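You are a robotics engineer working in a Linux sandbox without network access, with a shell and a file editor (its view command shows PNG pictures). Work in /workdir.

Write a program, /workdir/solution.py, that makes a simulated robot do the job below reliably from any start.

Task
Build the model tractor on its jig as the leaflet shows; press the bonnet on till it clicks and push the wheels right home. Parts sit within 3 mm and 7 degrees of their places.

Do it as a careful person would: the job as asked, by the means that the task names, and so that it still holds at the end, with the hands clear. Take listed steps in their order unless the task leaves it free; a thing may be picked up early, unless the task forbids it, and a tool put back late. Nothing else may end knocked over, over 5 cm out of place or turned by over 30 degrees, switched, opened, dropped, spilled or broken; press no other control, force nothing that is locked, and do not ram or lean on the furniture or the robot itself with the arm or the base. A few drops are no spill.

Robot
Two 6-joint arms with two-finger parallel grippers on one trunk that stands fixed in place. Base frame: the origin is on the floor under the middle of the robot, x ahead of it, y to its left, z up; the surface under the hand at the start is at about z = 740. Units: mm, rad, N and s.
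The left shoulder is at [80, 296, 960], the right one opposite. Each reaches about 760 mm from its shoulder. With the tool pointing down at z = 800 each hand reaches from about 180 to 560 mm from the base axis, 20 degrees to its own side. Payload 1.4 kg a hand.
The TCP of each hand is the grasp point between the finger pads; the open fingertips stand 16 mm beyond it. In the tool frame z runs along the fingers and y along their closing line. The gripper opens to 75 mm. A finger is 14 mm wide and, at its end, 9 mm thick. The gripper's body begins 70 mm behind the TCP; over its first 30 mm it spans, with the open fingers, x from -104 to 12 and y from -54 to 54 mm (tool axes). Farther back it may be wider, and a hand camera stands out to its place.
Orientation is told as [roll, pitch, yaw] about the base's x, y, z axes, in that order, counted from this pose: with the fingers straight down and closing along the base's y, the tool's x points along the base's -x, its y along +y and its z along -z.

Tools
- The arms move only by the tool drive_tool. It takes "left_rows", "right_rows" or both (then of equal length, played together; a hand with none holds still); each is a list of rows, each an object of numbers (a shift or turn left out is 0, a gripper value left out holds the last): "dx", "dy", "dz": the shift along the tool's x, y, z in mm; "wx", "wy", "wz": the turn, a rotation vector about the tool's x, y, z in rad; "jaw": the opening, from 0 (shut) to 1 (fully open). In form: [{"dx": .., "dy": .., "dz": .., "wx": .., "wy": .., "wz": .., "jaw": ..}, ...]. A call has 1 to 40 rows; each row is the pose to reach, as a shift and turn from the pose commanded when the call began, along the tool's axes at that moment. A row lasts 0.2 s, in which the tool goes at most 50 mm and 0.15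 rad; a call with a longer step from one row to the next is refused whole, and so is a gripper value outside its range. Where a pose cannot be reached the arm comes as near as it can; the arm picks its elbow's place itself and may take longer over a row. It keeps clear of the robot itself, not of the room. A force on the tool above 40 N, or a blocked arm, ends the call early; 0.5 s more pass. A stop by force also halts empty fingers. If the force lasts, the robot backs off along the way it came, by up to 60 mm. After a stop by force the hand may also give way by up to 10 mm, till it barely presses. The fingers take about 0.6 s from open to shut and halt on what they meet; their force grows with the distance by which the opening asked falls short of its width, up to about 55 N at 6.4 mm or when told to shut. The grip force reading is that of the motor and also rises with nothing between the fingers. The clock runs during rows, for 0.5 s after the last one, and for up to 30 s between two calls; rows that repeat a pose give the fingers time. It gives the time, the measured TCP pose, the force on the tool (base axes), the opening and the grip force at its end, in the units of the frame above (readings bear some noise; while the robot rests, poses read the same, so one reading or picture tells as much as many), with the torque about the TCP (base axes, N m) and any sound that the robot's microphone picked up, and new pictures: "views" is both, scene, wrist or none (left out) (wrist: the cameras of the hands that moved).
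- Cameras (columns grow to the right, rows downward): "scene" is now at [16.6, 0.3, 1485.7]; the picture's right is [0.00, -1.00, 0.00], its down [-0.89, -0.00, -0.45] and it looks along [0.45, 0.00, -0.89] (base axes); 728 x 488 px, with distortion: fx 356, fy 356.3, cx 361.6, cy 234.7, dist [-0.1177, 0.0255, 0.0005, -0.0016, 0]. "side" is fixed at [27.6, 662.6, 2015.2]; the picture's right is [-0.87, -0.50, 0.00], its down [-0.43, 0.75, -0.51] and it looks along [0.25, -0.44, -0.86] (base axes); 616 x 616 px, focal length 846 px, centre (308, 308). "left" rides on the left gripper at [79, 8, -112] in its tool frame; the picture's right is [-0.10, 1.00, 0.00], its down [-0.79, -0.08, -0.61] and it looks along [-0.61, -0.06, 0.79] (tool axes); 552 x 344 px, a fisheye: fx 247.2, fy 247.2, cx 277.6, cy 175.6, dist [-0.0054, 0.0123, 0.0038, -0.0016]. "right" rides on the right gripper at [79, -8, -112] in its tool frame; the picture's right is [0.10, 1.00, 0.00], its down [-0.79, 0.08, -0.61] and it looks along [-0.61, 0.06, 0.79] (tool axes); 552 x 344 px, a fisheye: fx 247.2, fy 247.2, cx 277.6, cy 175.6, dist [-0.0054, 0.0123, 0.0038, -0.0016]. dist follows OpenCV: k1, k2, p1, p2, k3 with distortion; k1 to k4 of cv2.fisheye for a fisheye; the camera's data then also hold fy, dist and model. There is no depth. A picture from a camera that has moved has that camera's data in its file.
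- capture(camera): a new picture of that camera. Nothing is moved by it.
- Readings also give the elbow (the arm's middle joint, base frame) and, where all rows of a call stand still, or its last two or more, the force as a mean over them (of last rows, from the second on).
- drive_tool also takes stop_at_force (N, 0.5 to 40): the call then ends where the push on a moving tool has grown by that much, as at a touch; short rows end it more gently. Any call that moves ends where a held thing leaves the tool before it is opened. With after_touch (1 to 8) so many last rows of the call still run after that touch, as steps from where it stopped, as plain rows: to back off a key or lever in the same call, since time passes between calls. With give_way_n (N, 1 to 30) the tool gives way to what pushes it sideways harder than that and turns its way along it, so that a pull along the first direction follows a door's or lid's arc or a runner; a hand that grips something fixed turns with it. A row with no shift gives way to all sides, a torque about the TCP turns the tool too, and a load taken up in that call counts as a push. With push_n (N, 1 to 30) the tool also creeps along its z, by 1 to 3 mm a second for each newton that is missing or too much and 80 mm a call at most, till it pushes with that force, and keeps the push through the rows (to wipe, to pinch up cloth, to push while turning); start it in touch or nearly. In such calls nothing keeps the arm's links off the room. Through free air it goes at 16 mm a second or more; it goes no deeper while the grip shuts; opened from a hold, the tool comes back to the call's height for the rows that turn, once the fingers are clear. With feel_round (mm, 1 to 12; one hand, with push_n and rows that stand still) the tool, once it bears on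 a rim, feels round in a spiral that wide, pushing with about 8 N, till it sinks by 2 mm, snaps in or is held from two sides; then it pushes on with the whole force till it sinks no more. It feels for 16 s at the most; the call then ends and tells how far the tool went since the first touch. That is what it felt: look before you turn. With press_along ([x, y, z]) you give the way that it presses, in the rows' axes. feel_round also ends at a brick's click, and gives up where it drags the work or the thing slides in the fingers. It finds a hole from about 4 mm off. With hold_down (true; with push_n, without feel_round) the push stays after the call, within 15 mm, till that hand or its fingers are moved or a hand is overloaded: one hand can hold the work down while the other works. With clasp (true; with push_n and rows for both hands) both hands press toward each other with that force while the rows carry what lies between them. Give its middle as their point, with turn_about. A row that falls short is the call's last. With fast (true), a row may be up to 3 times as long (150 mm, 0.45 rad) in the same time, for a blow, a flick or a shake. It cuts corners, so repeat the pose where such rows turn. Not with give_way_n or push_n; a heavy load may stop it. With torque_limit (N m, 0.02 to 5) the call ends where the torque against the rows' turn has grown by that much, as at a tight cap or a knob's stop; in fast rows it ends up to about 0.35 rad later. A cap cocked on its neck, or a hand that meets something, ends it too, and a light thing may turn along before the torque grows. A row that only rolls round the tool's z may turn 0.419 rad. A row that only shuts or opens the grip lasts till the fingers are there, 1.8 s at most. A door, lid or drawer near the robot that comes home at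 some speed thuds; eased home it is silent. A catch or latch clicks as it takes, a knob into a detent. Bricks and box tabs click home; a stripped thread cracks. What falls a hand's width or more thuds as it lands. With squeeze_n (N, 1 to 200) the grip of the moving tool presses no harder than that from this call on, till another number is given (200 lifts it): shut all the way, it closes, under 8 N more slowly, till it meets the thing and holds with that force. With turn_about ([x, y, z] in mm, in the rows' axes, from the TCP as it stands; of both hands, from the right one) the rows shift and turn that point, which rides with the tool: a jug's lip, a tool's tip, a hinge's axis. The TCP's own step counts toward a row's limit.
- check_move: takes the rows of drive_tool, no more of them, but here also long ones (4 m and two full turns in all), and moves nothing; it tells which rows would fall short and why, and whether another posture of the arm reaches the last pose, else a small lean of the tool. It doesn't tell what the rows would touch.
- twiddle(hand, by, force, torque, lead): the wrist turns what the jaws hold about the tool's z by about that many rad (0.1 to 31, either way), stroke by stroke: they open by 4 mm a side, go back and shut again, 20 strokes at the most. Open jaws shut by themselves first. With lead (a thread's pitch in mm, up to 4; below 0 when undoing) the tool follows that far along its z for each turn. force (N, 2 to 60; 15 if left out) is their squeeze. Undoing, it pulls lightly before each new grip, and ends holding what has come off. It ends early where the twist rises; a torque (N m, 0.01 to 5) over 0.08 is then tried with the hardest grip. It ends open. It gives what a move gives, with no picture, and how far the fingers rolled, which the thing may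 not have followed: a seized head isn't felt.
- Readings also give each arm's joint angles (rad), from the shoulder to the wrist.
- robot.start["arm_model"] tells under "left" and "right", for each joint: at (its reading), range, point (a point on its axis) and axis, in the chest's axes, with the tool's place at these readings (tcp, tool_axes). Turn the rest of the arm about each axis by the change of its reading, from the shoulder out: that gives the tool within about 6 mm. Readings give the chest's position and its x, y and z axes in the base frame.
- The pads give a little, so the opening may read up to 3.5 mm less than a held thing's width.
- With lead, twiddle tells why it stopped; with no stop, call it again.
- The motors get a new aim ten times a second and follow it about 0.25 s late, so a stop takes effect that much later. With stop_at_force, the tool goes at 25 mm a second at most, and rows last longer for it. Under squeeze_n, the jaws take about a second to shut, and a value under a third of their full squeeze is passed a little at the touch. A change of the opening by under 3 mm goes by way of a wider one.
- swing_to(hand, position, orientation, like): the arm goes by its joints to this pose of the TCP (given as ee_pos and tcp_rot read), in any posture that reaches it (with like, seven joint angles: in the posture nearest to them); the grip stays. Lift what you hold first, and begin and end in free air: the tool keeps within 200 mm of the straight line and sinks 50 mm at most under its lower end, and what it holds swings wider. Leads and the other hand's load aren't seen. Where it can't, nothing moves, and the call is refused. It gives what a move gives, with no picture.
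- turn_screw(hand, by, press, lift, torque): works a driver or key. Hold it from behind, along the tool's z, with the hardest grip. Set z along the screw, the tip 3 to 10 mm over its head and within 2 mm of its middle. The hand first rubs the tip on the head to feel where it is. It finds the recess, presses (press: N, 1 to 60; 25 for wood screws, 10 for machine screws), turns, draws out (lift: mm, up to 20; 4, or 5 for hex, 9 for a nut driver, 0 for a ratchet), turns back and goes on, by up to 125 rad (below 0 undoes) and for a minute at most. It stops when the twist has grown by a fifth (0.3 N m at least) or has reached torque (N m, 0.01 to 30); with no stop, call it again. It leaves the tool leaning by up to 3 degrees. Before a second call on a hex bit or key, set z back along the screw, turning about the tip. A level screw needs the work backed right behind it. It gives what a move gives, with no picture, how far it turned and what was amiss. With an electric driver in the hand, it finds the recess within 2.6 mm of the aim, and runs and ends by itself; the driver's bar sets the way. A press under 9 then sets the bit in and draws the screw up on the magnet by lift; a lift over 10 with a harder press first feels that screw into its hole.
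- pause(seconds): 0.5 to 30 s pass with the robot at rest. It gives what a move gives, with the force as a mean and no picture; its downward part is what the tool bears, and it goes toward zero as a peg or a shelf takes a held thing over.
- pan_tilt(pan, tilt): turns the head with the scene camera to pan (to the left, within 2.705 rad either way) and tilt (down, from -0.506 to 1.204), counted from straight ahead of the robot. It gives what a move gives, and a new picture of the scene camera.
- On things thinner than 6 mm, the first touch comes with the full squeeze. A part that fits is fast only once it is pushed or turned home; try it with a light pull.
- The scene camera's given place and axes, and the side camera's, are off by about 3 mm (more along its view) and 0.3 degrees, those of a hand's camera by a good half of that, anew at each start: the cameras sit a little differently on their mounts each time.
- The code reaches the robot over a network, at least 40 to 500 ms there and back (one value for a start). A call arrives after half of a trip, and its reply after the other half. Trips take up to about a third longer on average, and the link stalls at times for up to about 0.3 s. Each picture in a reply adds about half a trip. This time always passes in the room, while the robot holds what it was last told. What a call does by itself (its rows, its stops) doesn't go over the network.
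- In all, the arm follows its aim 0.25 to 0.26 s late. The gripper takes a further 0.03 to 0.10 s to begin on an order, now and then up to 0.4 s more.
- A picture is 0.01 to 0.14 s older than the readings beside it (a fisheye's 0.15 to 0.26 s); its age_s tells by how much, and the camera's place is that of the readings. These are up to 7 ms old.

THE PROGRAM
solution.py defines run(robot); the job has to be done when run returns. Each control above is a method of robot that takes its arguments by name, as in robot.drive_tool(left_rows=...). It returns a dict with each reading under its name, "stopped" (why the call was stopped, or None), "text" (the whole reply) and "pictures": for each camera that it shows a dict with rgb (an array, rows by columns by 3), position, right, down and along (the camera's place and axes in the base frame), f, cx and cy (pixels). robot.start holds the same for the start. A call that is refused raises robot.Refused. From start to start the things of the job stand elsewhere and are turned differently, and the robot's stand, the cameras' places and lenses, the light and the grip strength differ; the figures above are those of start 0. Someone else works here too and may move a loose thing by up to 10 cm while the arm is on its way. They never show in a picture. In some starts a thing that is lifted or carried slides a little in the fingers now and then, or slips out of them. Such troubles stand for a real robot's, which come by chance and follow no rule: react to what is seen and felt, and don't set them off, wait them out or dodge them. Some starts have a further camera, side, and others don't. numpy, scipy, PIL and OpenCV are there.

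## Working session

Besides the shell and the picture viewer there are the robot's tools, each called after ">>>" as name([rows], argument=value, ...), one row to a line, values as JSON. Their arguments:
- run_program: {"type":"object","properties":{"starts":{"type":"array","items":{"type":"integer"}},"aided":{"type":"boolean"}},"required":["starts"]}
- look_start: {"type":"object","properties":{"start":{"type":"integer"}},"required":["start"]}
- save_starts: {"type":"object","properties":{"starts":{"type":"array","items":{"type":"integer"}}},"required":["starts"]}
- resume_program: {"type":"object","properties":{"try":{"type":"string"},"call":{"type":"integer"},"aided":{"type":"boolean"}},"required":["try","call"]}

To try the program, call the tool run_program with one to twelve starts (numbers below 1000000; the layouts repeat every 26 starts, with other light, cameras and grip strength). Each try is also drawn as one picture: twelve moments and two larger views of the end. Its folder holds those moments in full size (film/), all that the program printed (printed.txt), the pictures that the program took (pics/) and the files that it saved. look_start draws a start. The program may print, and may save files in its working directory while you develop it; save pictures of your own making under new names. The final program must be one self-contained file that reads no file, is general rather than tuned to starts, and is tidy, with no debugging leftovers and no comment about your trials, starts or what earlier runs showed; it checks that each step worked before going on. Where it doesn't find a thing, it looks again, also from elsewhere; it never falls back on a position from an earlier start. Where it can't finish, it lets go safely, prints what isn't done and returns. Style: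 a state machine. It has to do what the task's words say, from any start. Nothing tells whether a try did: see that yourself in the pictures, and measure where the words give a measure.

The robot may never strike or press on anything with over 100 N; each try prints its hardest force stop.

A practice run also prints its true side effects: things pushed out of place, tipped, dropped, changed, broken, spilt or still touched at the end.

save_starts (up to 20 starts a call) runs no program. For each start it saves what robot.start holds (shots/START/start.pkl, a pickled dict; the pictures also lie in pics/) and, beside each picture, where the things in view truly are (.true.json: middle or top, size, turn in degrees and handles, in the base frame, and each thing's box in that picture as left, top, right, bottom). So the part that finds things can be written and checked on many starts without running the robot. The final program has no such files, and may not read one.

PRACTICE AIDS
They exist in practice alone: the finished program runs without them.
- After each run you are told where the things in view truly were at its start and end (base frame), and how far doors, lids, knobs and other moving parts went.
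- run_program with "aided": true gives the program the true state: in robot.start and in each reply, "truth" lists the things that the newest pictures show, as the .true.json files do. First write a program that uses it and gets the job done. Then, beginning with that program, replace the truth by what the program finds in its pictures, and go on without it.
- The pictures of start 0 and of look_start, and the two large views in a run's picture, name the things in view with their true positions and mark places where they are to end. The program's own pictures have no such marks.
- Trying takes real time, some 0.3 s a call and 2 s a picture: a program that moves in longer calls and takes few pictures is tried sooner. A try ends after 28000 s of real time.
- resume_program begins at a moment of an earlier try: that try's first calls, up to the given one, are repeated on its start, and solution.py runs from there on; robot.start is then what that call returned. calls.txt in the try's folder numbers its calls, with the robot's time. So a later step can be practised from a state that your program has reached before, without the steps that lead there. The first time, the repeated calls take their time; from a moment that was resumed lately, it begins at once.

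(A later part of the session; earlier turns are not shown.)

```bash
cd /workdir; wc -l src/*; cat src/65_*
```

```text
    17 src/00_head.py
   124 src/10_geometry.py
    92 src/20_kinematics.py
    72 src/25_calibration.py
   187 src/30_mat.py
   174 src/40_shape.py
    96 src/45_models.py
    22 src/47_slots.py
   147 src/50_sight.py
   189 src/52_search.py
   104 src/55_world.py
   168 src/60_arm.py
   332 src/65_cell.py
   178 src/68_survey.py
   374 src/70_plan.py
   165 src/80_hands.py
   139 src/85_fitting.py
   216 src/90_job.py
  2796 total
# ----------------------------------------------------------------------------------------------
# The robot among the things: moves that keep clear of them, and looks at them
# ----------------------------------------------------------------------------------------------
CHASSIS_LEEWAY, ROLLED_LEEWAY = leeway((0.7, 0.7, 0.2), (0.15, 0.2, 0.4)), leeway((1.5, 0.7, 0.6), (0.3, 1.8, 0.5))


def rolled(degrees):
    """The chassis as it leans over an edge of its jig."""
    edge = pose((14 * np.sign(degrees), 0, 38))
    return edge @ spin(EY, degrees) @ inv(edge)


def between(A, B, step):
    """Poses on the straight way from A (left out) to B."""
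    distance, angle = apart(A, B)
    count = int(max(distance, 3 * angle) / step) + 1
    return nudged(A, np.outer(np.arange(1, count + 1) / count, gap(A, B)))


class Cell:
    def __init__(self, robot):
        self.robot, self.random = robot, np.random.default_rng(1)
        self.arms = [Arm(robot.start, side) for side in ('left', 'right')]
        self.balances = {camera: np.ones(3) for camera in ('left', 'right', 'scene')}
        self.chassis = Thing('chassis', pose())
        self.things = [self.chassis] + [Thing(kind) for kind in MAIN_PAINTS for slot in SLOTS if slot.kind == kind]
        self.views, self.head, self.sound_samples, self.latched = [], None, [], False
        self.set_board(pose((420, 0, 750)))

    def ask(self, control, **arguments):
        """Calls one of the robot's controls, and listens for the bonnet's catch."""
        reply = getattr(self.robot, control)(**arguments)
        for sound in re.findall(r'\b(?:snap|click|pop)', reply['text'].partition('heard')[2]):
            self.latched = sound != 'pop'
        return reply

    def set_board(self, board):
        self.board = board
        for arm in self.arms:
            arm.calibration.from_base = inv(board)

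    def other(self, arm):
        return self.arms[arm is self.arms[0]]

    def thing(self, kind):
        return next(thing for thing in self.things if thing.kind == kind)

    def loose(self):
        return [thing for thing in self.things[1:] if not thing.slot and not thing.hand]

    def missing(self):
        return [thing for thing in self.loose() if thing.place is None]

    def held_by(self, arm):
        return next((thing for thing in self.things if thing.hand is arm), None)

    def slot_pose(self, slot):
        """Where a part belongs, and the way that it comes out."""
        base = self.thing(slot.on).pose
        return base @ slot.place, base[:3, :3] @ slot.way_out

    def nearest_seat(self, slot, T):
        """Of the poses, all alike, in which a part sits in a slot: the one that is turned least from T."""
        seats = self.slot_pose(slot)[0] @ symmetries(slot.kind)
        return seats[apart(seats, T)[1].argmin()]

    def bodies(self, *left_out):
        return FIXTURES + [thing.body for thing in self.things if thing not in left_out and thing.pose is not None]

    def robot_bodies(self, *arms):
        return [body for arm in arms for body in arm.bodies(finger=FINGER, palm=PALM)]

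    # -- room to move ---------------------------------------------------------------------------
    def obstacles(self, arm, more=(), left_out=None):
        """What an arm has to keep clear of; more holds bodies of the other arm as it will be later."""
        other = [*self.other(arm).bodies(), *more]
        return Obstacles([*self.bodies(self.held_by(arm), left_out), *other]), Berth(other)

    def clearance(self, arm, links, obstacles, rough=False, opening=None):
        moving, held = arm.bodies(links, opening), self.held_by(arm)
        (things, other_arm), load = obstacles, [(held.shape, moving[-1][1] @ held.grip)] if held else []
        pts = corners(moving + load)
        return np.minimum.reduce([ground_distance(pts).min(-1), furniture_distance(pts).min(-1),
                                  things.distance(moving + load, rough=rough), other_arm.distance(moving)])

    def vias(self, arm, ends):
        """Postures above and behind the ends of a move, toward home, and some at random."""
        tools = arm.tool_at(ends)
        near, margin = arm.links_for(np.concatenate([shifted(tools, EZ * d) for d in (25, 60, 110)]
                                                    + [backed(tools, d) for d in (30, 80, 150)]
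                                                    + [shifted(tools, (d / 6, 0, d)) for d in (60, 130)]), 1)
        folded = [ends + share * (arm.home - ends) * (0, 1, 1, 1, 0, 0) for share in (0.15, 0.3, 0.6, 1.0)]
        drawn = ends[0] + self.random.random((30, 6)) * (ends[1] - ends[0])
        drawn += self.random.random((30, 1)) * (arm.home - drawn) + self.random.normal(0, 0.2, (30, 6))
        return np.clip(np.vstack([near[margin > 0.04], *folded, arm.home, *arm.trail, drawn]),
                       arm.chain.lo + 0.04, arm.chain.hi - 0.04)

    def route(self, arm, goal, opening=None):
        """Link angles to pass on a clear way to the goal, or None."""
        ends, obstacles = np.array([arm.links, goal]), self.obstacles(arm)
        room, trunk_room = self.clearance(arm, ends, obstacles, False, opening) * 0.8 - 1.5, arm.trunk_room(ends, opening) - 1

        def clear(links, rough):
            gone = effort(links[:, None] - ends)
            good = self.clearance(arm, links, obstacles, rough, opening) >= np.minimum((room + gone / 6).min(1), FIELD_RANGE - 2)
            return good & (arm.trunk_room(links, opening) >= np.minimum((trunk_room + gone / 25).min(1), 14))

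        @lru_cache(None)
        def passable(a, b):
            links = np.linspace(nodes[a], nodes[b], 2 + int(lengths[a, b] / 14))
            return clear(links[1::2], True).all() and clear(links, False).all()

        vias = self.vias(arm, ends)
        nodes = np.vstack([ends, vias[clear(vias, True)]])
        lengths = effort(nodes[:, None] - nodes) + 20
        for _ in range(70):
            onward, path = shortest_path(lengths, indices=1, return_predecessors=True)[1], [0]
            if onward[0] < 0:
                break
            while path[-1] != 1:
                path.append(onward[path[-1]])
            blocked = next((edge for edge in zip(path, path[1:]) if not passable(*sorted(edge))), None)
            if blocked is None:
                return list(nodes[path[1:]])
            lengths[blocked] = lengths[blocked[::-1]] = np.inf
        return None

    # -- moves ----------------------------------------------------------------------------------
    def regain(self, arm):
        """A stop leaves the commanded pose unknown; a swing to where the hand is makes it known again."""
        with suppress(self.robot.Refused):
            if arm.stopped_at:
                place, turn, joints = (list(arm.stopped_at[arm.side + key]) for key in ('_ee_pos', '_tcp_rot', '_joint angles'))
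                arm.read(self.ask('swing_to', hand=arm.side, position=place, orientation=turn, like=joints))
                arm.command, arm.stopped_at = read_pose(arm.stopped_at, arm.side), None

    def drive(self, arm, commands, passed=(), opening=None, **limits):
        """Plays commanded poses; passed holds the link angles that they are to bring about."""
        self.regain(arm)
        commands = within_row_limits(arm.command, commands)
        while commands:
            now, commands = commands[:40], commands[40:]
            rows = as_rows(arm.command, now)
            if opening is not None:
                rows[0]['jaw'] = float(np.clip(opening / FULL_OPENING, 0, 1))
            order = {arm.side + '_rows': rows}
            if len(rows) > 2 and 'fall short' in self.ask('check_move', **order)['text']:
                note('  SHORT', self.robot.last['text'].split('(', 1)[1][:110])
                raise Setback(f'the {arm.side} arm cannot go that way')
            reply = self.ask('drive_tool', **order, **limits)
            arm.command = now[-1]
            for each in self.arms:
                each.read(reply, passed if each is arm and not commands and not reply['stopped'] else ())
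            if reply['stopped'] or 'out of reach' in reply['text']:
                for each in self.arms:
                    each.command, each.stopped_at = read_pose(reply, each.side), reply
                    if self.held_by(each) and re.search(f'{each.side} hand.*left the tool', reply['stopped'] or ''):
                        self.held_by(each).drop()
                raise Setback(f"the {arm.side} hand was {reply['stopped'] or 'short of its aim'}")
        return reply

    def follow(self, arm, path, step, rest=2, opening=None):
        path = paced(arm, path, step)
        commands = arm.chain.fk(arm.led(path))
        return self.drive(arm, [*commands] + [commands[-1]] * rest, path, opening)

    def travel(self, arm, goal, opening=None, way=None):
        way = way or self.route(arm, goal, opening) or self.route(arm, goal, opening) or self.route(arm, goal, opening)
        if way is None:
            raise Setback(f'the {arm.side} hand has no clear way')
        arm.trail, arm.retreat = arm.trail[-10:] + [arm.links, *way[:-1]], None
        self.follow(arm, way, 32, opening=opening)

    def slide(self, arm, tool, step=7):
        """A straight move of the tool."""
        links, margin = arm.links_for(between(arm.tool, tool, 6))
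        if margin.min() < 0.01:
            raise Setback(f'the {arm.side} hand is at the end of its reach')
        return self.follow(arm, links, step)

    def stroke(self, arm, goal, way_out, length, deeper=0.0):
        """A stroke whose run-up has room, also when it is aimed deeper than the goal."""
        obstacles = self.obstacles(arm)
        onward = np.diff(arm.links_for(shifted(goal, np.outer((0, -deeper), way_out)))[0], axis=0)

        def room(links, commands):
            return np.minimum.reduce([self.clearance(arm, links, obstacles), arm.trunk_room(commands) + 8,
                                      self.clearance(arm, links + onward, obstacles)])

        return Stroke(arm, goal, way_out, length, room)

    def strike(self, stroke, aim):
        path, commands = stroke.rows(aim)
        return self.drive(stroke.arm, stroke.arm.chain.fk(commands), path)

    def press(self, arm, tool, point, force):
        """A straight move of the tool, at whose end it presses with a force."""
        path = paced(arm, arm.links_for(between(arm.tool, tool, 6))[0], 5)
        path = np.vstack([path, [path[-1]] * 5])
        share = np.clip(np.arange(len(path)) - len(path) + 7, 0, 4) / 4
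        return self.drive(arm, arm.chain.fk(arm.led(path) + np.outer(share, arm.bearing(point, force))), path)

    def wiggle(self, arm, tool, way_out):
        """Leans toward poses round one that lies beyond what the tool touches, so that a lead-in can draw a part in."""
        rounds = swung(way_out, np.arange(12) * np.pi / 3, unit(np.cross(way_out, EY))) * np.linspace(1.0, 2.2, 12)[:, None]
        links = arm.links_for(shifted(tool, np.vstack([rounds, (0, 0, 0)])))[0]
        commands = links + arm.lead(np.where(links > arm.links, 1, -1))
        return self.drive(arm, arm.chain.fk(np.repeat(commands, 2, 0)))

    def ease(self, arm):
        """Takes the load off the joints."""
        now, slack = arm.chain.ik(arm.command)[0], arm.links + arm.SAG
        return self.drive(arm, arm.chain.fk(np.linspace(now, slack, 3)[1:]))

    def set_jaws(self, arm, opening, squeeze=200):
        return self.drive(arm, [arm.command], opening=opening, squeeze_n=squeeze)

    def park(self, *arms):
        """Takes arms home, in an order that leaves each a way."""
        arms = [arm for arm in arms if effort(arm.links - arm.home) > 30]
        while arms:
            arm, way = next(((arm, way) for arm in arms for way in [self.route(arm, arm.home)] if way), (arms[0], None))
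            if way is None:
                self.slide(arm, shifted(arm.tool, 30 * EZ))
            self.travel(arm, arm.home, way=way)
            arms.remove(arm)

    # -- looks ----------------------------------------------------------------------------------
    def look(self, arm):
        picture = self.ask('capture', camera=arm.side)['pictures'][arm.side]
        calibration = arm.calibration
        arm.q = arm.chain.ik(camera_pose(picture) @ inv(arm.read_mount))[0]
        guess, spread = calibration.camera(arm.q, arm.slack)[0], calibration.spread(arm.q, arm.slack)
        located = locate_camera(picture['rgb'], Lens(picture), guess, spread)
        if located:
            calibration.learn(arm.q, arm.slack, *located)
        view = self.view(arm.side, picture, calibration.camera(arm.q, arm.slack)[0], 1.0 if located else 0.3)
        self.views = self.views[-39:] + [view]
        return view

    def view(self, camera, picture, cam, trust):
        self.balances[camera] = white_balance(picture['rgb'], self.balances[camera])
        return View(picture, cam, self.robot_bodies(*self.arms), self.balances[camera], trust)

    def follow_base(self, base, views):
        """Measures the chassis, or a part that carries another; what is fitted goes along with the chassis."""
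        guess, prior = (pose(), CHASSIS_LEEWAY) if base is self.chassis else (base.place, leeway(0.5, 0.4))
        fit = fit_edges(base.shape, guess, views, self.bodies(base), prior)
        if base is self.chassis and fit.share < 0.55 and fit.length > 12:
            leaning = max((fit_edges(base.shape, rolled(degrees), views, self.bodies(base), ROLLED_LEEWAY)
                           for degrees in (-15, -9, -4, 4, 9, 15)), key=lambda fit: fit.share)
            note('  leaning %.2f %.2f' % (fit.share, leaning.share), show(leaning.pose))
            fit = leaning if leaning.share > max(fit.share + 0.12, FAIR_SHARE) else fit
        self.place_base(base, fit.pose)
        return fit.share if fit.length > 12 else FAIR_SHARE

    def place_base(self, base, place):
        change = place @ inv(base.place)
        for thing in self.things:
            if thing is base or (thing.slot and base is self.chassis):
                thing.place = rigid(change @ thing.place)

    def tool_turns(self, arm, target, count):
        """Turns of the tool, at random, such as the arm may take near a point."""
        draw, toward = self.random.uniform, apply(self.board, target) - arm.chain.points[0]
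        R = (spin(EZ, np.degrees(np.arctan2(toward[1], toward[0])) + draw(-20, 20, count))
             @ spin(EY, draw(-65, 10, count)) @ spin(EX, draw(-50, 50, count)) @ spin(EZ, draw(-115, 115, count)))
        return pose(R=(inv(self.board) @ R)[:, :3, :3] @ TOOL_DOWN)

    def viewpoints(self, arm, target, near, far, count=2500):
        """Link angles and camera poses, at random, that show a point above the fingers."""
        draw, cams = self.random.uniform, self.tool_turns(arm, target, count) @ arm.mount
        rays = arm.lens.rays(np.stack([draw(100, 455, count), draw(50, 120, count)], 1))
        cams[:, :3, 3] = target - (cams[:, :3, :3] @ rays[..., None])[..., 0] * draw(near, far, (count, 1))
        tools = cams @ inv(arm.mount)
        lowest = 35 if len(arm.calibration.samples) > 1 else 140
        good = (arm.chain.ik(self.board @ tools)[1] > 0.15) & (tools[:, 2, 3] > lowest) & (cams[:, 2, 3] > 70)
        if not good.any():
            return np.zeros((0, 6)), cams[good]
        links, margin = arm.links_for(tools[good], 1)
        return links[margin > 0.1], cams[good][margin > 0.1]

    def go_to_see(self, arms, pts, hidden_by, price, near=150, far=270, keep_off=()):
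        """Takes one of the arms to where some points show best; price rates the directions of view."""
        target, choices = pts.mean(0), []
        for arm in arms:
            links, cams = self.viewpoints(arm, target, near, far)
            sight = target - cams[:, :3, 3]
            marks = in_frame(arm.lens, apply(inv(cams), MAT_MARKS), 10)
            mat = (marks[1] & (marks[0][..., 1] < 170) & (size(MAT_MARKS - cams[:, None, :3, 3]) < 380)).sum(1)
            costs = (price(unit(sight)) + size(sight) / 100 + effort(links - arm.links) / 1200
                     + np.maximum(12 - mat, 0) / 4)
            best, obstacles = np.argsort(costs), self.obstacles(arm, keep_off)
            for rough, kept in ((True, 40), (False, 25)):
                best = best[self.clearance(arm, links[best], obstacles, rough) > 18][:kept] if len(best) else best
            best = best[arm.trunk_room(links[best]) > 15] if len(best) else best
            bodies = hidden_by + self.robot_bodies(self.other(arm))
            for i in best:
                d = pts - cams[i, :3, 3]
                own = hand_bodies(cams[i] @ inv(arm.mount), arm.opening, FINGER, PALM)
                shown = in_frame(arm.lens, apply(inv(cams[i]), pts), 12)[1]
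                shown &= reach_along(bodies + own, cams[i, :3, 3], unit(d)) > size(d) - 1
                choices.append((costs[i] + 4 * (1 - shown.mean()), arm, links[i]))
        for _, arm, links in sorted(choices, key=lambda choice: choice[0])[:8]:
            way = self.route(arm, links)
            if way:
                self.travel(arm, links, way=way)
                return arm
        raise Setback('no hand can look there')

    def look_from_head(self):
        picture = self.ask('capture', camera='scene')['pictures']['scene']
        board = find_board(picture, self.board[2, 3])
        guess = inv(self.board if board is None else board) @ camera_pose(picture)
        located = locate_head(picture, guess)
        if located is not None:
            self.follow_board(located)
        return self.view('scene', picture, guess if located is None else located, 0.3)

    def follow_board(self, head):
        """Notices from the head's pose in the board frame whether the board has slid, and allows for it."""
        if self.head is None:
            self.head = head
        slide = gap(pose(), head @ inv(self.head)) * (1, 1, 0, 0, 0, 1)
        note('  board', slide[:2], '%.2f' % np.degrees(slide[5]))
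        if size(slide[:2]) + 150 * abs(slide[5]) > 1.5:
            self.head, slide = head, nudged(pose(), slide)
            self.set_board(self.board @ inv(slide))
            for arm, samples in zip(self.arms, self.sound_samples):
                if samples:
                    arm.calibration.refit([(q, slack, slide @ cam, weight) for q, slack, cam, weight in samples])
        self.sound_samples = [arm.calibration.samples for arm in self.arms]
```

```bash
cd /workdir; cat dev/s1.py; cat dev/world.py; cat dev/hooks.py; cat dev/x.py
```

```text
exec(open('/workdir/dev/world.py').read())
for s,f in ((6,'0354_hand'),(6,'0361_hand'),(6,'0480_hand'),(int(sys.argv[1]),'0098_ins'),(int(sys.argv[2]),'0483_ins')):
    j=unsnap(f'/workdir/runs/030_start{s}/snap_{f}*.pkl')[0]; c=j.cell; st=j.step; p=j.part
    def tell(a,goal,op=None):
        ob=c.obstacles(a); ends=np.array([a.links,goal]); mv=a.bodies(ends,op); pts=corners(mv)
        print(s,f,a.side,'clear',c.clearance(a,ends,ob,False,op),'things',ob[0].distance(mv),'berth',ob[1].distance(mv),'furn',furniture_distance(pts).min(-1),'trunk',a.trunk_room(ends,op),[c.route(a,goal,op) is not None for _ in range(3)],np.round(goal,2))
    if st.kind=='hand_over':
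        g=st.arm; t=c.other(g); t.q=t.home.copy(); goal=g.links_for(st.tool)[0]; tell(g,goal); g.q=goal
        tell(t,t.links_for(backed(p.pose@st.grasp))[0],open_for(st.width))
    else:
        a=p.hand; o=c.other(a); o.q=o.home.copy(); F=Fitting(j.hands,p,j.todo[0],st.place); tell(a,a.links_for(F.tool_at(F.slot.depth+F.hover))[0])
exec(open('/workdir/dev/lib.py').read())
import inspect
def use(*fs):
    for f in fs: exec(compile(open('/workdir/dev/'+f).read(),f,'exec'),inspect.stack()[1].frame.f_globals)
use('hooks.py')
def fake_cell(s):
    st=pickle.load(open(f'/workdir/shots/{s}/start.pkl','rb')); c=Cell(SimpleNamespace(start=st)); B=board_true(s); c.set_board(B)
    for a in c.arms: a.q=a.home.copy()
    c.things=[c.chassis]
    for t in truths(s%26):
        if t['name'] in NAMES and 'chassis' not in t['name']: c.things.append(Thing(*from_truth(t,B)))
    return c
def closeup(v,target,span,bodies=(),others=(),px=440,g=0.7,text=''):
    z=np.asarray(target,float)-v.eye; dist=norm(z); z=unit(z); x=unit(np.cross(z,EZ if z[2]>-0.97 else EX)); R=np.stack([x,np.cross(z,x),z],1); f=px*dist/span; q=(np.arange(px)-px/2+0.5)/f
    uv=v.lens.project(np.stack([*np.meshgrid(q,q),np.ones((px,px))],-1)@R.T@v.cam[:3,:3]).astype(np.float32)
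    im=gam(cv2.remap(v.rgb,uv,None,cv2.INTER_LANCZOS4)[:,:,::-1].copy(),g)
    for k,(sh,T) in enumerate(bodies):
        E=sh.edges; eye=apply(inv(T),v.eye); d=E.p-eye; a,b=(E.n1*unit(d)).sum(1),(E.n2*unit(d)).sum(1)
        i=np.nonzero((a*b<0)|(E.sharp&(np.maximum(a,b)<-0.12)))[0]; i=i[v.sees(apply(T,E.p[i]),[o for o in others if o[0] is not sh])]; i=i[sh.hits(eye,unit(d[i]))[0]>size(d[i])-0.8]
        cc=(apply(T,E.p[i])-v.eye)@R
        for p in cc[:,:2]/cc[:,2:]*f+px/2-0.5: cv2.circle(im,(int(p[0]*8),int(p[1]*8)),7,[(0,255,0),(255,0,255),(0,255,255),(255,128,0)][k%4],-1,cv2.LINE_AA,3)
    cv2.putText(im,text or '%.0f'%dist,(5,15),0,0.45,(0,255,255)); return im
def out(ims,cols=3,f='a'): mont(ims,f'/workdir/v/{f}.png',cols,1)
def surveys(run='020'):
    return {int(f.split('start')[1].split('/')[0]):unsnap(f) for f in sorted(glob.glob(f'/workdir/runs/{run}_start*/snap*survey.pkl'))}
def relocated(run='020'):
    S=surveys(run); f=f'/workdir/dev/cams{run}.pkl'
    if not os.path.exists(f):
        D={}
        for s,c in S.items():
            for a in c.arms:
                vs=[(i,v) for i,v in enumerate(c.views) if v.arm is a and v.trust==1]; k=Calibration(a.chain,a.mount,c.board)
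                for (i,v),(q,sl,cam,w) in zip(vs,a.calibration.samples):
                    r=locate_camera(v.rgb,v.lens,k.camera(q,sl)[0],k.spread(q,sl))
                    if r: k.learn(q,sl,*r); D[s,i]=k.camera(q,sl)[0]
                D[s,a.side]=(k.terms,k.doubt,k.samples,k.rest)
        pickle.dump(D,open(f,'wb'))
    D=pickle.load(open(f,'rb'))
    for s,c in S.items():
        for a in c.arms: k=a.calibration; k.terms,k.doubt,k.samples,k.rest=D[s,a.side]
        for v in c.views+[c.head_view]: v.balance=white_balance(v.rgb,np.ones(3))
        v.cam=Grid(v.rgb,v.lens).settle(shifted(v.cam,-5*EZ),(3,2.5,2,2,1.5,1.5,1.5,1.2,1.2))[0]; v.eye=v.cam[:3,3]
        for i,v in enumerate(c.views):
            if (s,i) in D: M=D[s,i]@inv(v.cam); v.cam=D[s,i]; v.eye=v.cam[:3,3]; n=0 if v.arm.side=='left' else 9; v.robot=[(sh,M@T if n<=j<n+9 else T) for j,(sh,T) in enumerate(v.robot)]
            else: v.trust=0.05
    return S
def versus(kind,T,tr,B):
    c=apply(T,CENTRE[kind])-(np.array(tr['centre'])-B[:3,3]); tilt=np.degrees(np.arccos(np.clip(T[2,2],-1,1))); yaw=np.degrees(np.arctan2(-T[1,1],-T[0,1]))
    per={'engine':180,'radiator':180,'steering wheel':120,'exhaust':1e-3}.get(kind,360)
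    return c,tilt-tr.get('tilt',0),(yaw-tr['yaw']+per/2)%per-per/2
def loose(c): return [(t,tr) for t,tr in zip(c.things[1:],[t for t in c.truth if t['name'] in NAMES and 'chassis' not in t['name']])]
def outline(im,lens,cam,bodies,col=(0,255,0),s=1.0,off=(0,0)):
    for sh,T in bodies:
        for v,_ in sh.solids:
            p=apply(inv(cam)@T,v)
            if p[:,2].min()<5: continue
            uv=((lens.project(p)-off+0.5)*s-0.5)
            cv2.polylines(im,[(cv2.convexHull(uv.astype(np.float32))*8).astype(np.int32)],True,col,1,cv2.LINE_AA,3)
def job_of(run,start,name='end'):
    return unsnap(f'/workdir/runs/{run}_start{start}/snap_*{name}.pkl')[0]
def why(c,arm,th,site,some,way_out,spare,over=8):
    tools=((site@symmetries(th.kind))[:,None]@some.tools).reshape(-1,4,4); op=np.tile(open_for(some.widths,spare),len(symmetries(th.kind))); w=np.tile(some.widths,len(symmetries(th.kind)))
    k=tools[:,2,2]<0.2; tools,op,w=tools[k],op[k],w[k]
    k=arm.chain.ik(c.board@tools)[1]>-0.05; tools,op,w=tools[k],op[k],w[k]
    if not len(tools): return 'unreachable'
    ends=np.stack([tools,backed(tools),shifted(tools,way_out),shifted(tools,-over*unit(way_out))]); links,m=arm.links_for(ends,1)
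    bulk=corners(arm.limbs(links[:3],ends[:3])+[(PALM_HULL,ends[:3])]); whole=np.concatenate([bulk,corners(hand_bodies(ends[:3],op)[:2])],-2); ob=Obstacles(c.bodies(th))
    x,y,z=np.moveaxis(whole,-1,0)
    D=dict(reach=(m.min(0)-0.025)*100,tip=ground_distance(corners(hand_bodies(tools,op,FINGER,PALM))).min(-1)+2,bulk=ground_distance(bulk).min((0,2))-1,furn=furniture_distance(whole).min((0,2))+1,trunk=arm.trunk_room(links[[1,2]],op).min(0)-3,
      obst=np.min([ob.distance(hand_bodies(p,op),12.0) for p in (tools,backed(tools,20),backed(tools),shifted(tools,way_out))],0)-0.5)
    A=np.array(list(D.values())); ok=(A>=0).all(0); i=np.minimum(A,0).sum(0).argmax() if not ok.any() else A.min(0).argmax()
    return f'{ok.sum()}/{len(tools)} best w{w[i]:.0f} z{np.round(tools[i,:3,2],1)} '+' '.join(f'{k}:{v[i]:.1f}' for k,v in D.items() if v[i]<0)
def why2(c,arm,th,site,some,way_out,spare,leans=None):
    o=[]
    for w in np.unique(some.widths):
        k=some.widths==w; tools=some.tools[k]
        if leans is not None: tools=np.concatenate([tools@l for l in leans if abs(l[1,2])*(w+15)<9])
        r=why(c,arm,th,site,SimpleNamespace(tools=tools,widths=np.full(len(tools),w)),way_out,spare)
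        if r!='unreachable' and sum(map(float,[x.split(':')[1] for x in r.split() if ':' in x]))>-25: o.append(r.replace('best ',''))
    return arm.side[0]+': '+' | '.join(o)
def built(s,n):
    c=fake_cell(s)
    for t in c.things[1:]:
        if t.kind not in HOLDERS: t.place=set_down(t.shape,t.place) if beyond_mat(t.middle)>30 or beyond_mat(t.middle)<-30 else t.place
    for sl in SLOTS[:n]:
        t=[t for t in c.things if t.kind==sl.kind and not t.slot][0]; t.slot=sl; t.place=c.slot_pose(sl)[0]
    return c
# ---- development hooks (never in the final file) ----
import pickle, glob, os, time, json
np.set_printoptions(precision=1, suppress=True, linewidth=170)
NAMES={'engine block':'engine','radiator':'radiator','exhaust stack':'exhaust','steering wheel':'steering wheel','tractor seat':'seat','mudguard':'mudguard','big rear wheel':'rear wheel','small front wheel':'front wheel','bonnet':'bonnet','tractor chassis':'chassis'}
CENTRE={'bonnet':(0,0,16),'seat':(0,-0.8,19),'mudguard':(7,0,20.2),'engine':(0,0,15),'radiator':(0,0,20),'steering wheel':(0,0,6),'exhaust':(0,0,26),'front wheel':(0,0,0),'rear wheel':(0,0,0),'chassis':(0,0,66)}
def from_truth(t,B):
    kind=NAMES[t['name']]; R=spin(EZ,t['yaw']+90)
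    if t.get('tilt',0)>45:
        if kind in('mudguard','engine'): R=R@spin(EY,-90 if abs(t['tilt']-90)<20 or kind=='engine' else 60)
        if kind=='radiator': R=R@spin(EX,90)
        if kind=='seat': R=R@spin(EX,69)
    return kind,pose(np.array(t['centre'])-B[:3,3])@R@pose(-np.array(CENTRE[kind],float))
_files={}
class Spy:
    def __init__(self,robot,count=0): self.__dict__.update(robot=robot,count=count,start=robot.start,Refused=robot.Refused,last=robot.start,truth=robot.start.get('truth'),file=None,skips=0)
    def __getattr__(self,name):
        f=getattr(self.robot,name)
        def call(**k):
            self.count+=1; r=f(**k); self.last=r
            if r.get('truth'): self.truth=r['truth']
            if name!='drive_tool' and 'heard' in r['text']: note('   >>',self.count,name,first(r['text'])[:100])
            if name=='drive_tool':
                t=first(r['text']).strip(' |')
                if t and (t!=self.__dict__.get('said') or 'heard' in t): note('   >>',self.count,t[:300])
                self.said=t
            for cam,p in (r.get('pictures') or {}).items():
                fs=sorted(glob.glob(f'pics/*_{cam}.png'),key=lambda f:int(f[5:].split('_')[0]))
                if fs: _files[id(p['rgb'])]=(p['rgb'],os.path.abspath(fs[-1])); self.file=fs[-1]
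            for key in list(_files)[:-80]: del _files[key]
            return r
        return call
def _shapes():
    d={k:v for k,v in globals().items() if isinstance(v,Shape)}; d.update({'S'+k:v for k,v in SHAPES.items()}); d.update({'F%d'%i:f[0] for i,f in enumerate(FIXTURES)}); d.update({'slot%d'%i:s for i,s in enumerate(SLOTS)}); return d
def snap(name,obj,spy):
    ids={id(v):k for k,v in _shapes().items()}
    class P(pickle.Pickler):
        def persistent_id(self,o):
            if o is spy: return ('robot',)
            if isinstance(o,type) and globals().get(o.__name__) is o and o.__module__==Shape.__module__: return ('class',o.__name__)
            if id(o) in ids: return ('shape',ids[id(o)])
            if isinstance(o,np.ndarray) and id(o) in _files: return ('rgb',_files[id(o)][1])
    with open(f'snap_{spy.count:04d}_{name}.pkl'.replace(' ',''),'wb') as f: P(f).dump(obj)
def unsnap(path,spy=None):
    sh=_shapes()
    class U(pickle.Unpickler):
        def persistent_load(self,k):
            if k[0]=='robot': return spy
            if k[0]=='class': return globals()[k[1]]
            if k[0]=='shape': return sh[k[1]]
            if not os.path.exists(k[1]): return np.zeros((488,728,3) if 'scene' in k[1] else (344,552,3),np.uint8)
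            rgb=cv2.imread(k[1])[:,:,::-1].copy(); _files[id(rgb)]=(rgb,k[1]); return rgb
    path=sorted(glob.glob(path))[-1]
    if spy: spy.count=int(os.path.basename(path).split('_')[1])
    o=U(open(path,'rb')).load()
    if spy:
        job=o[0]
        for a in job.cell.arms:
            if a.side+'_ee_pos' in spy.start: assert apart(a.chain.fk(a.q),read_pose(spy.start,a.side))[0]<4,'snapshot does not match the call'
    return o
def show(T,ref=None):
    d=gap(np.eye(4),T if ref is None else inv(ref)@T); return '(%.1f %.1f %.1f|%.1f %.1f %.1f)'%(*d[:3],*np.degrees(d[3:]))
def first(text): return ' | '.join(l for l in text.split('\n') if not l.startswith(('left_','right_','t:','chest','head')) and 'joints allow' not in l)
_print=print
def note(*a):
    with open('log.txt','a') if 'runs/' in os.getcwd() else open('/dev/stdout','a') as f: _print(*a,file=f)
def print(*a,**k):
    if not str(a[0]).startswith(tuple(k+':' for k in vars(Job))) or 'runs/' not in os.getcwd(): _print(*a,**k)
    if 'runs/' in os.getcwd(): note('!!',*a)
def drive_job(job,state,spy,stop=()):
    while state and state not in stop:
        t0=time.process_time(); w0=time.time(); snap(state,(job,state),spy); c0=spy.count
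        name=job.todo[0].name if job.todo else ''
        if state not in('plan',): note(f'[{c0}] {state} {name}')
        new=job.advance(state)
        if state=='give_up' and spy.truth and len(job.todo)>1 and spy.skips<1: spy.skips+=1; print('SKIP',job.todo.pop(0).name); job.setbacks=0; job.part=None; new='choose'
        if state=='tick_off' and spy.truth: tell_fit(job,name)
        if state in('set_up',) or time.process_time()-t0>20: note(f'    ({state}: cpu {time.process_time()-t0:.0f} real {time.time()-w0:.0f})')
        state=new
    snap('end',(job,state),spy)
def start_number(): return int(os.getcwd().split('start')[-1])
def slots_named(*names): return [next(s for s in SLOTS if s.name==n) for n in names]
def tell_truth(job,kind=None):
    job.cell.robot.capture(camera='scene')
    for t in job.cell.robot.truth or []:
        k=NAMES.get(t['name'])
        if k and (kind is None or k in kind): note('   truth',k,np.array(t['centre'])-job.cell.board[:3,3],t['yaw'],t.get('tilt'))
def tell_fit(job,name):
    T={}
    for t in job.cell.robot.truth: T.setdefault(NAMES.get(t['name']),[]).append(t)
    if 'chassis' in T: c=T['chassis'][0]; note('   truth chassis',c['centre'],c['yaw'],c.get('tilt'))
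def off(T,ref):
    d=gap(ref,T); return '[%.1f %.1f %.1f|%.1f %.1f %.1f]'%(*d[:3],*np.degrees(d[3:]))
def run(robot):
    spy=Spy(robot); job=Job(spy)
    drive_job(job,'set_up',spy)
    import resource; print('rss',resource.getrusage(resource.RUSAGE_SELF).ru_maxrss//1024,'cpu %.0f'%time.process_time())
```

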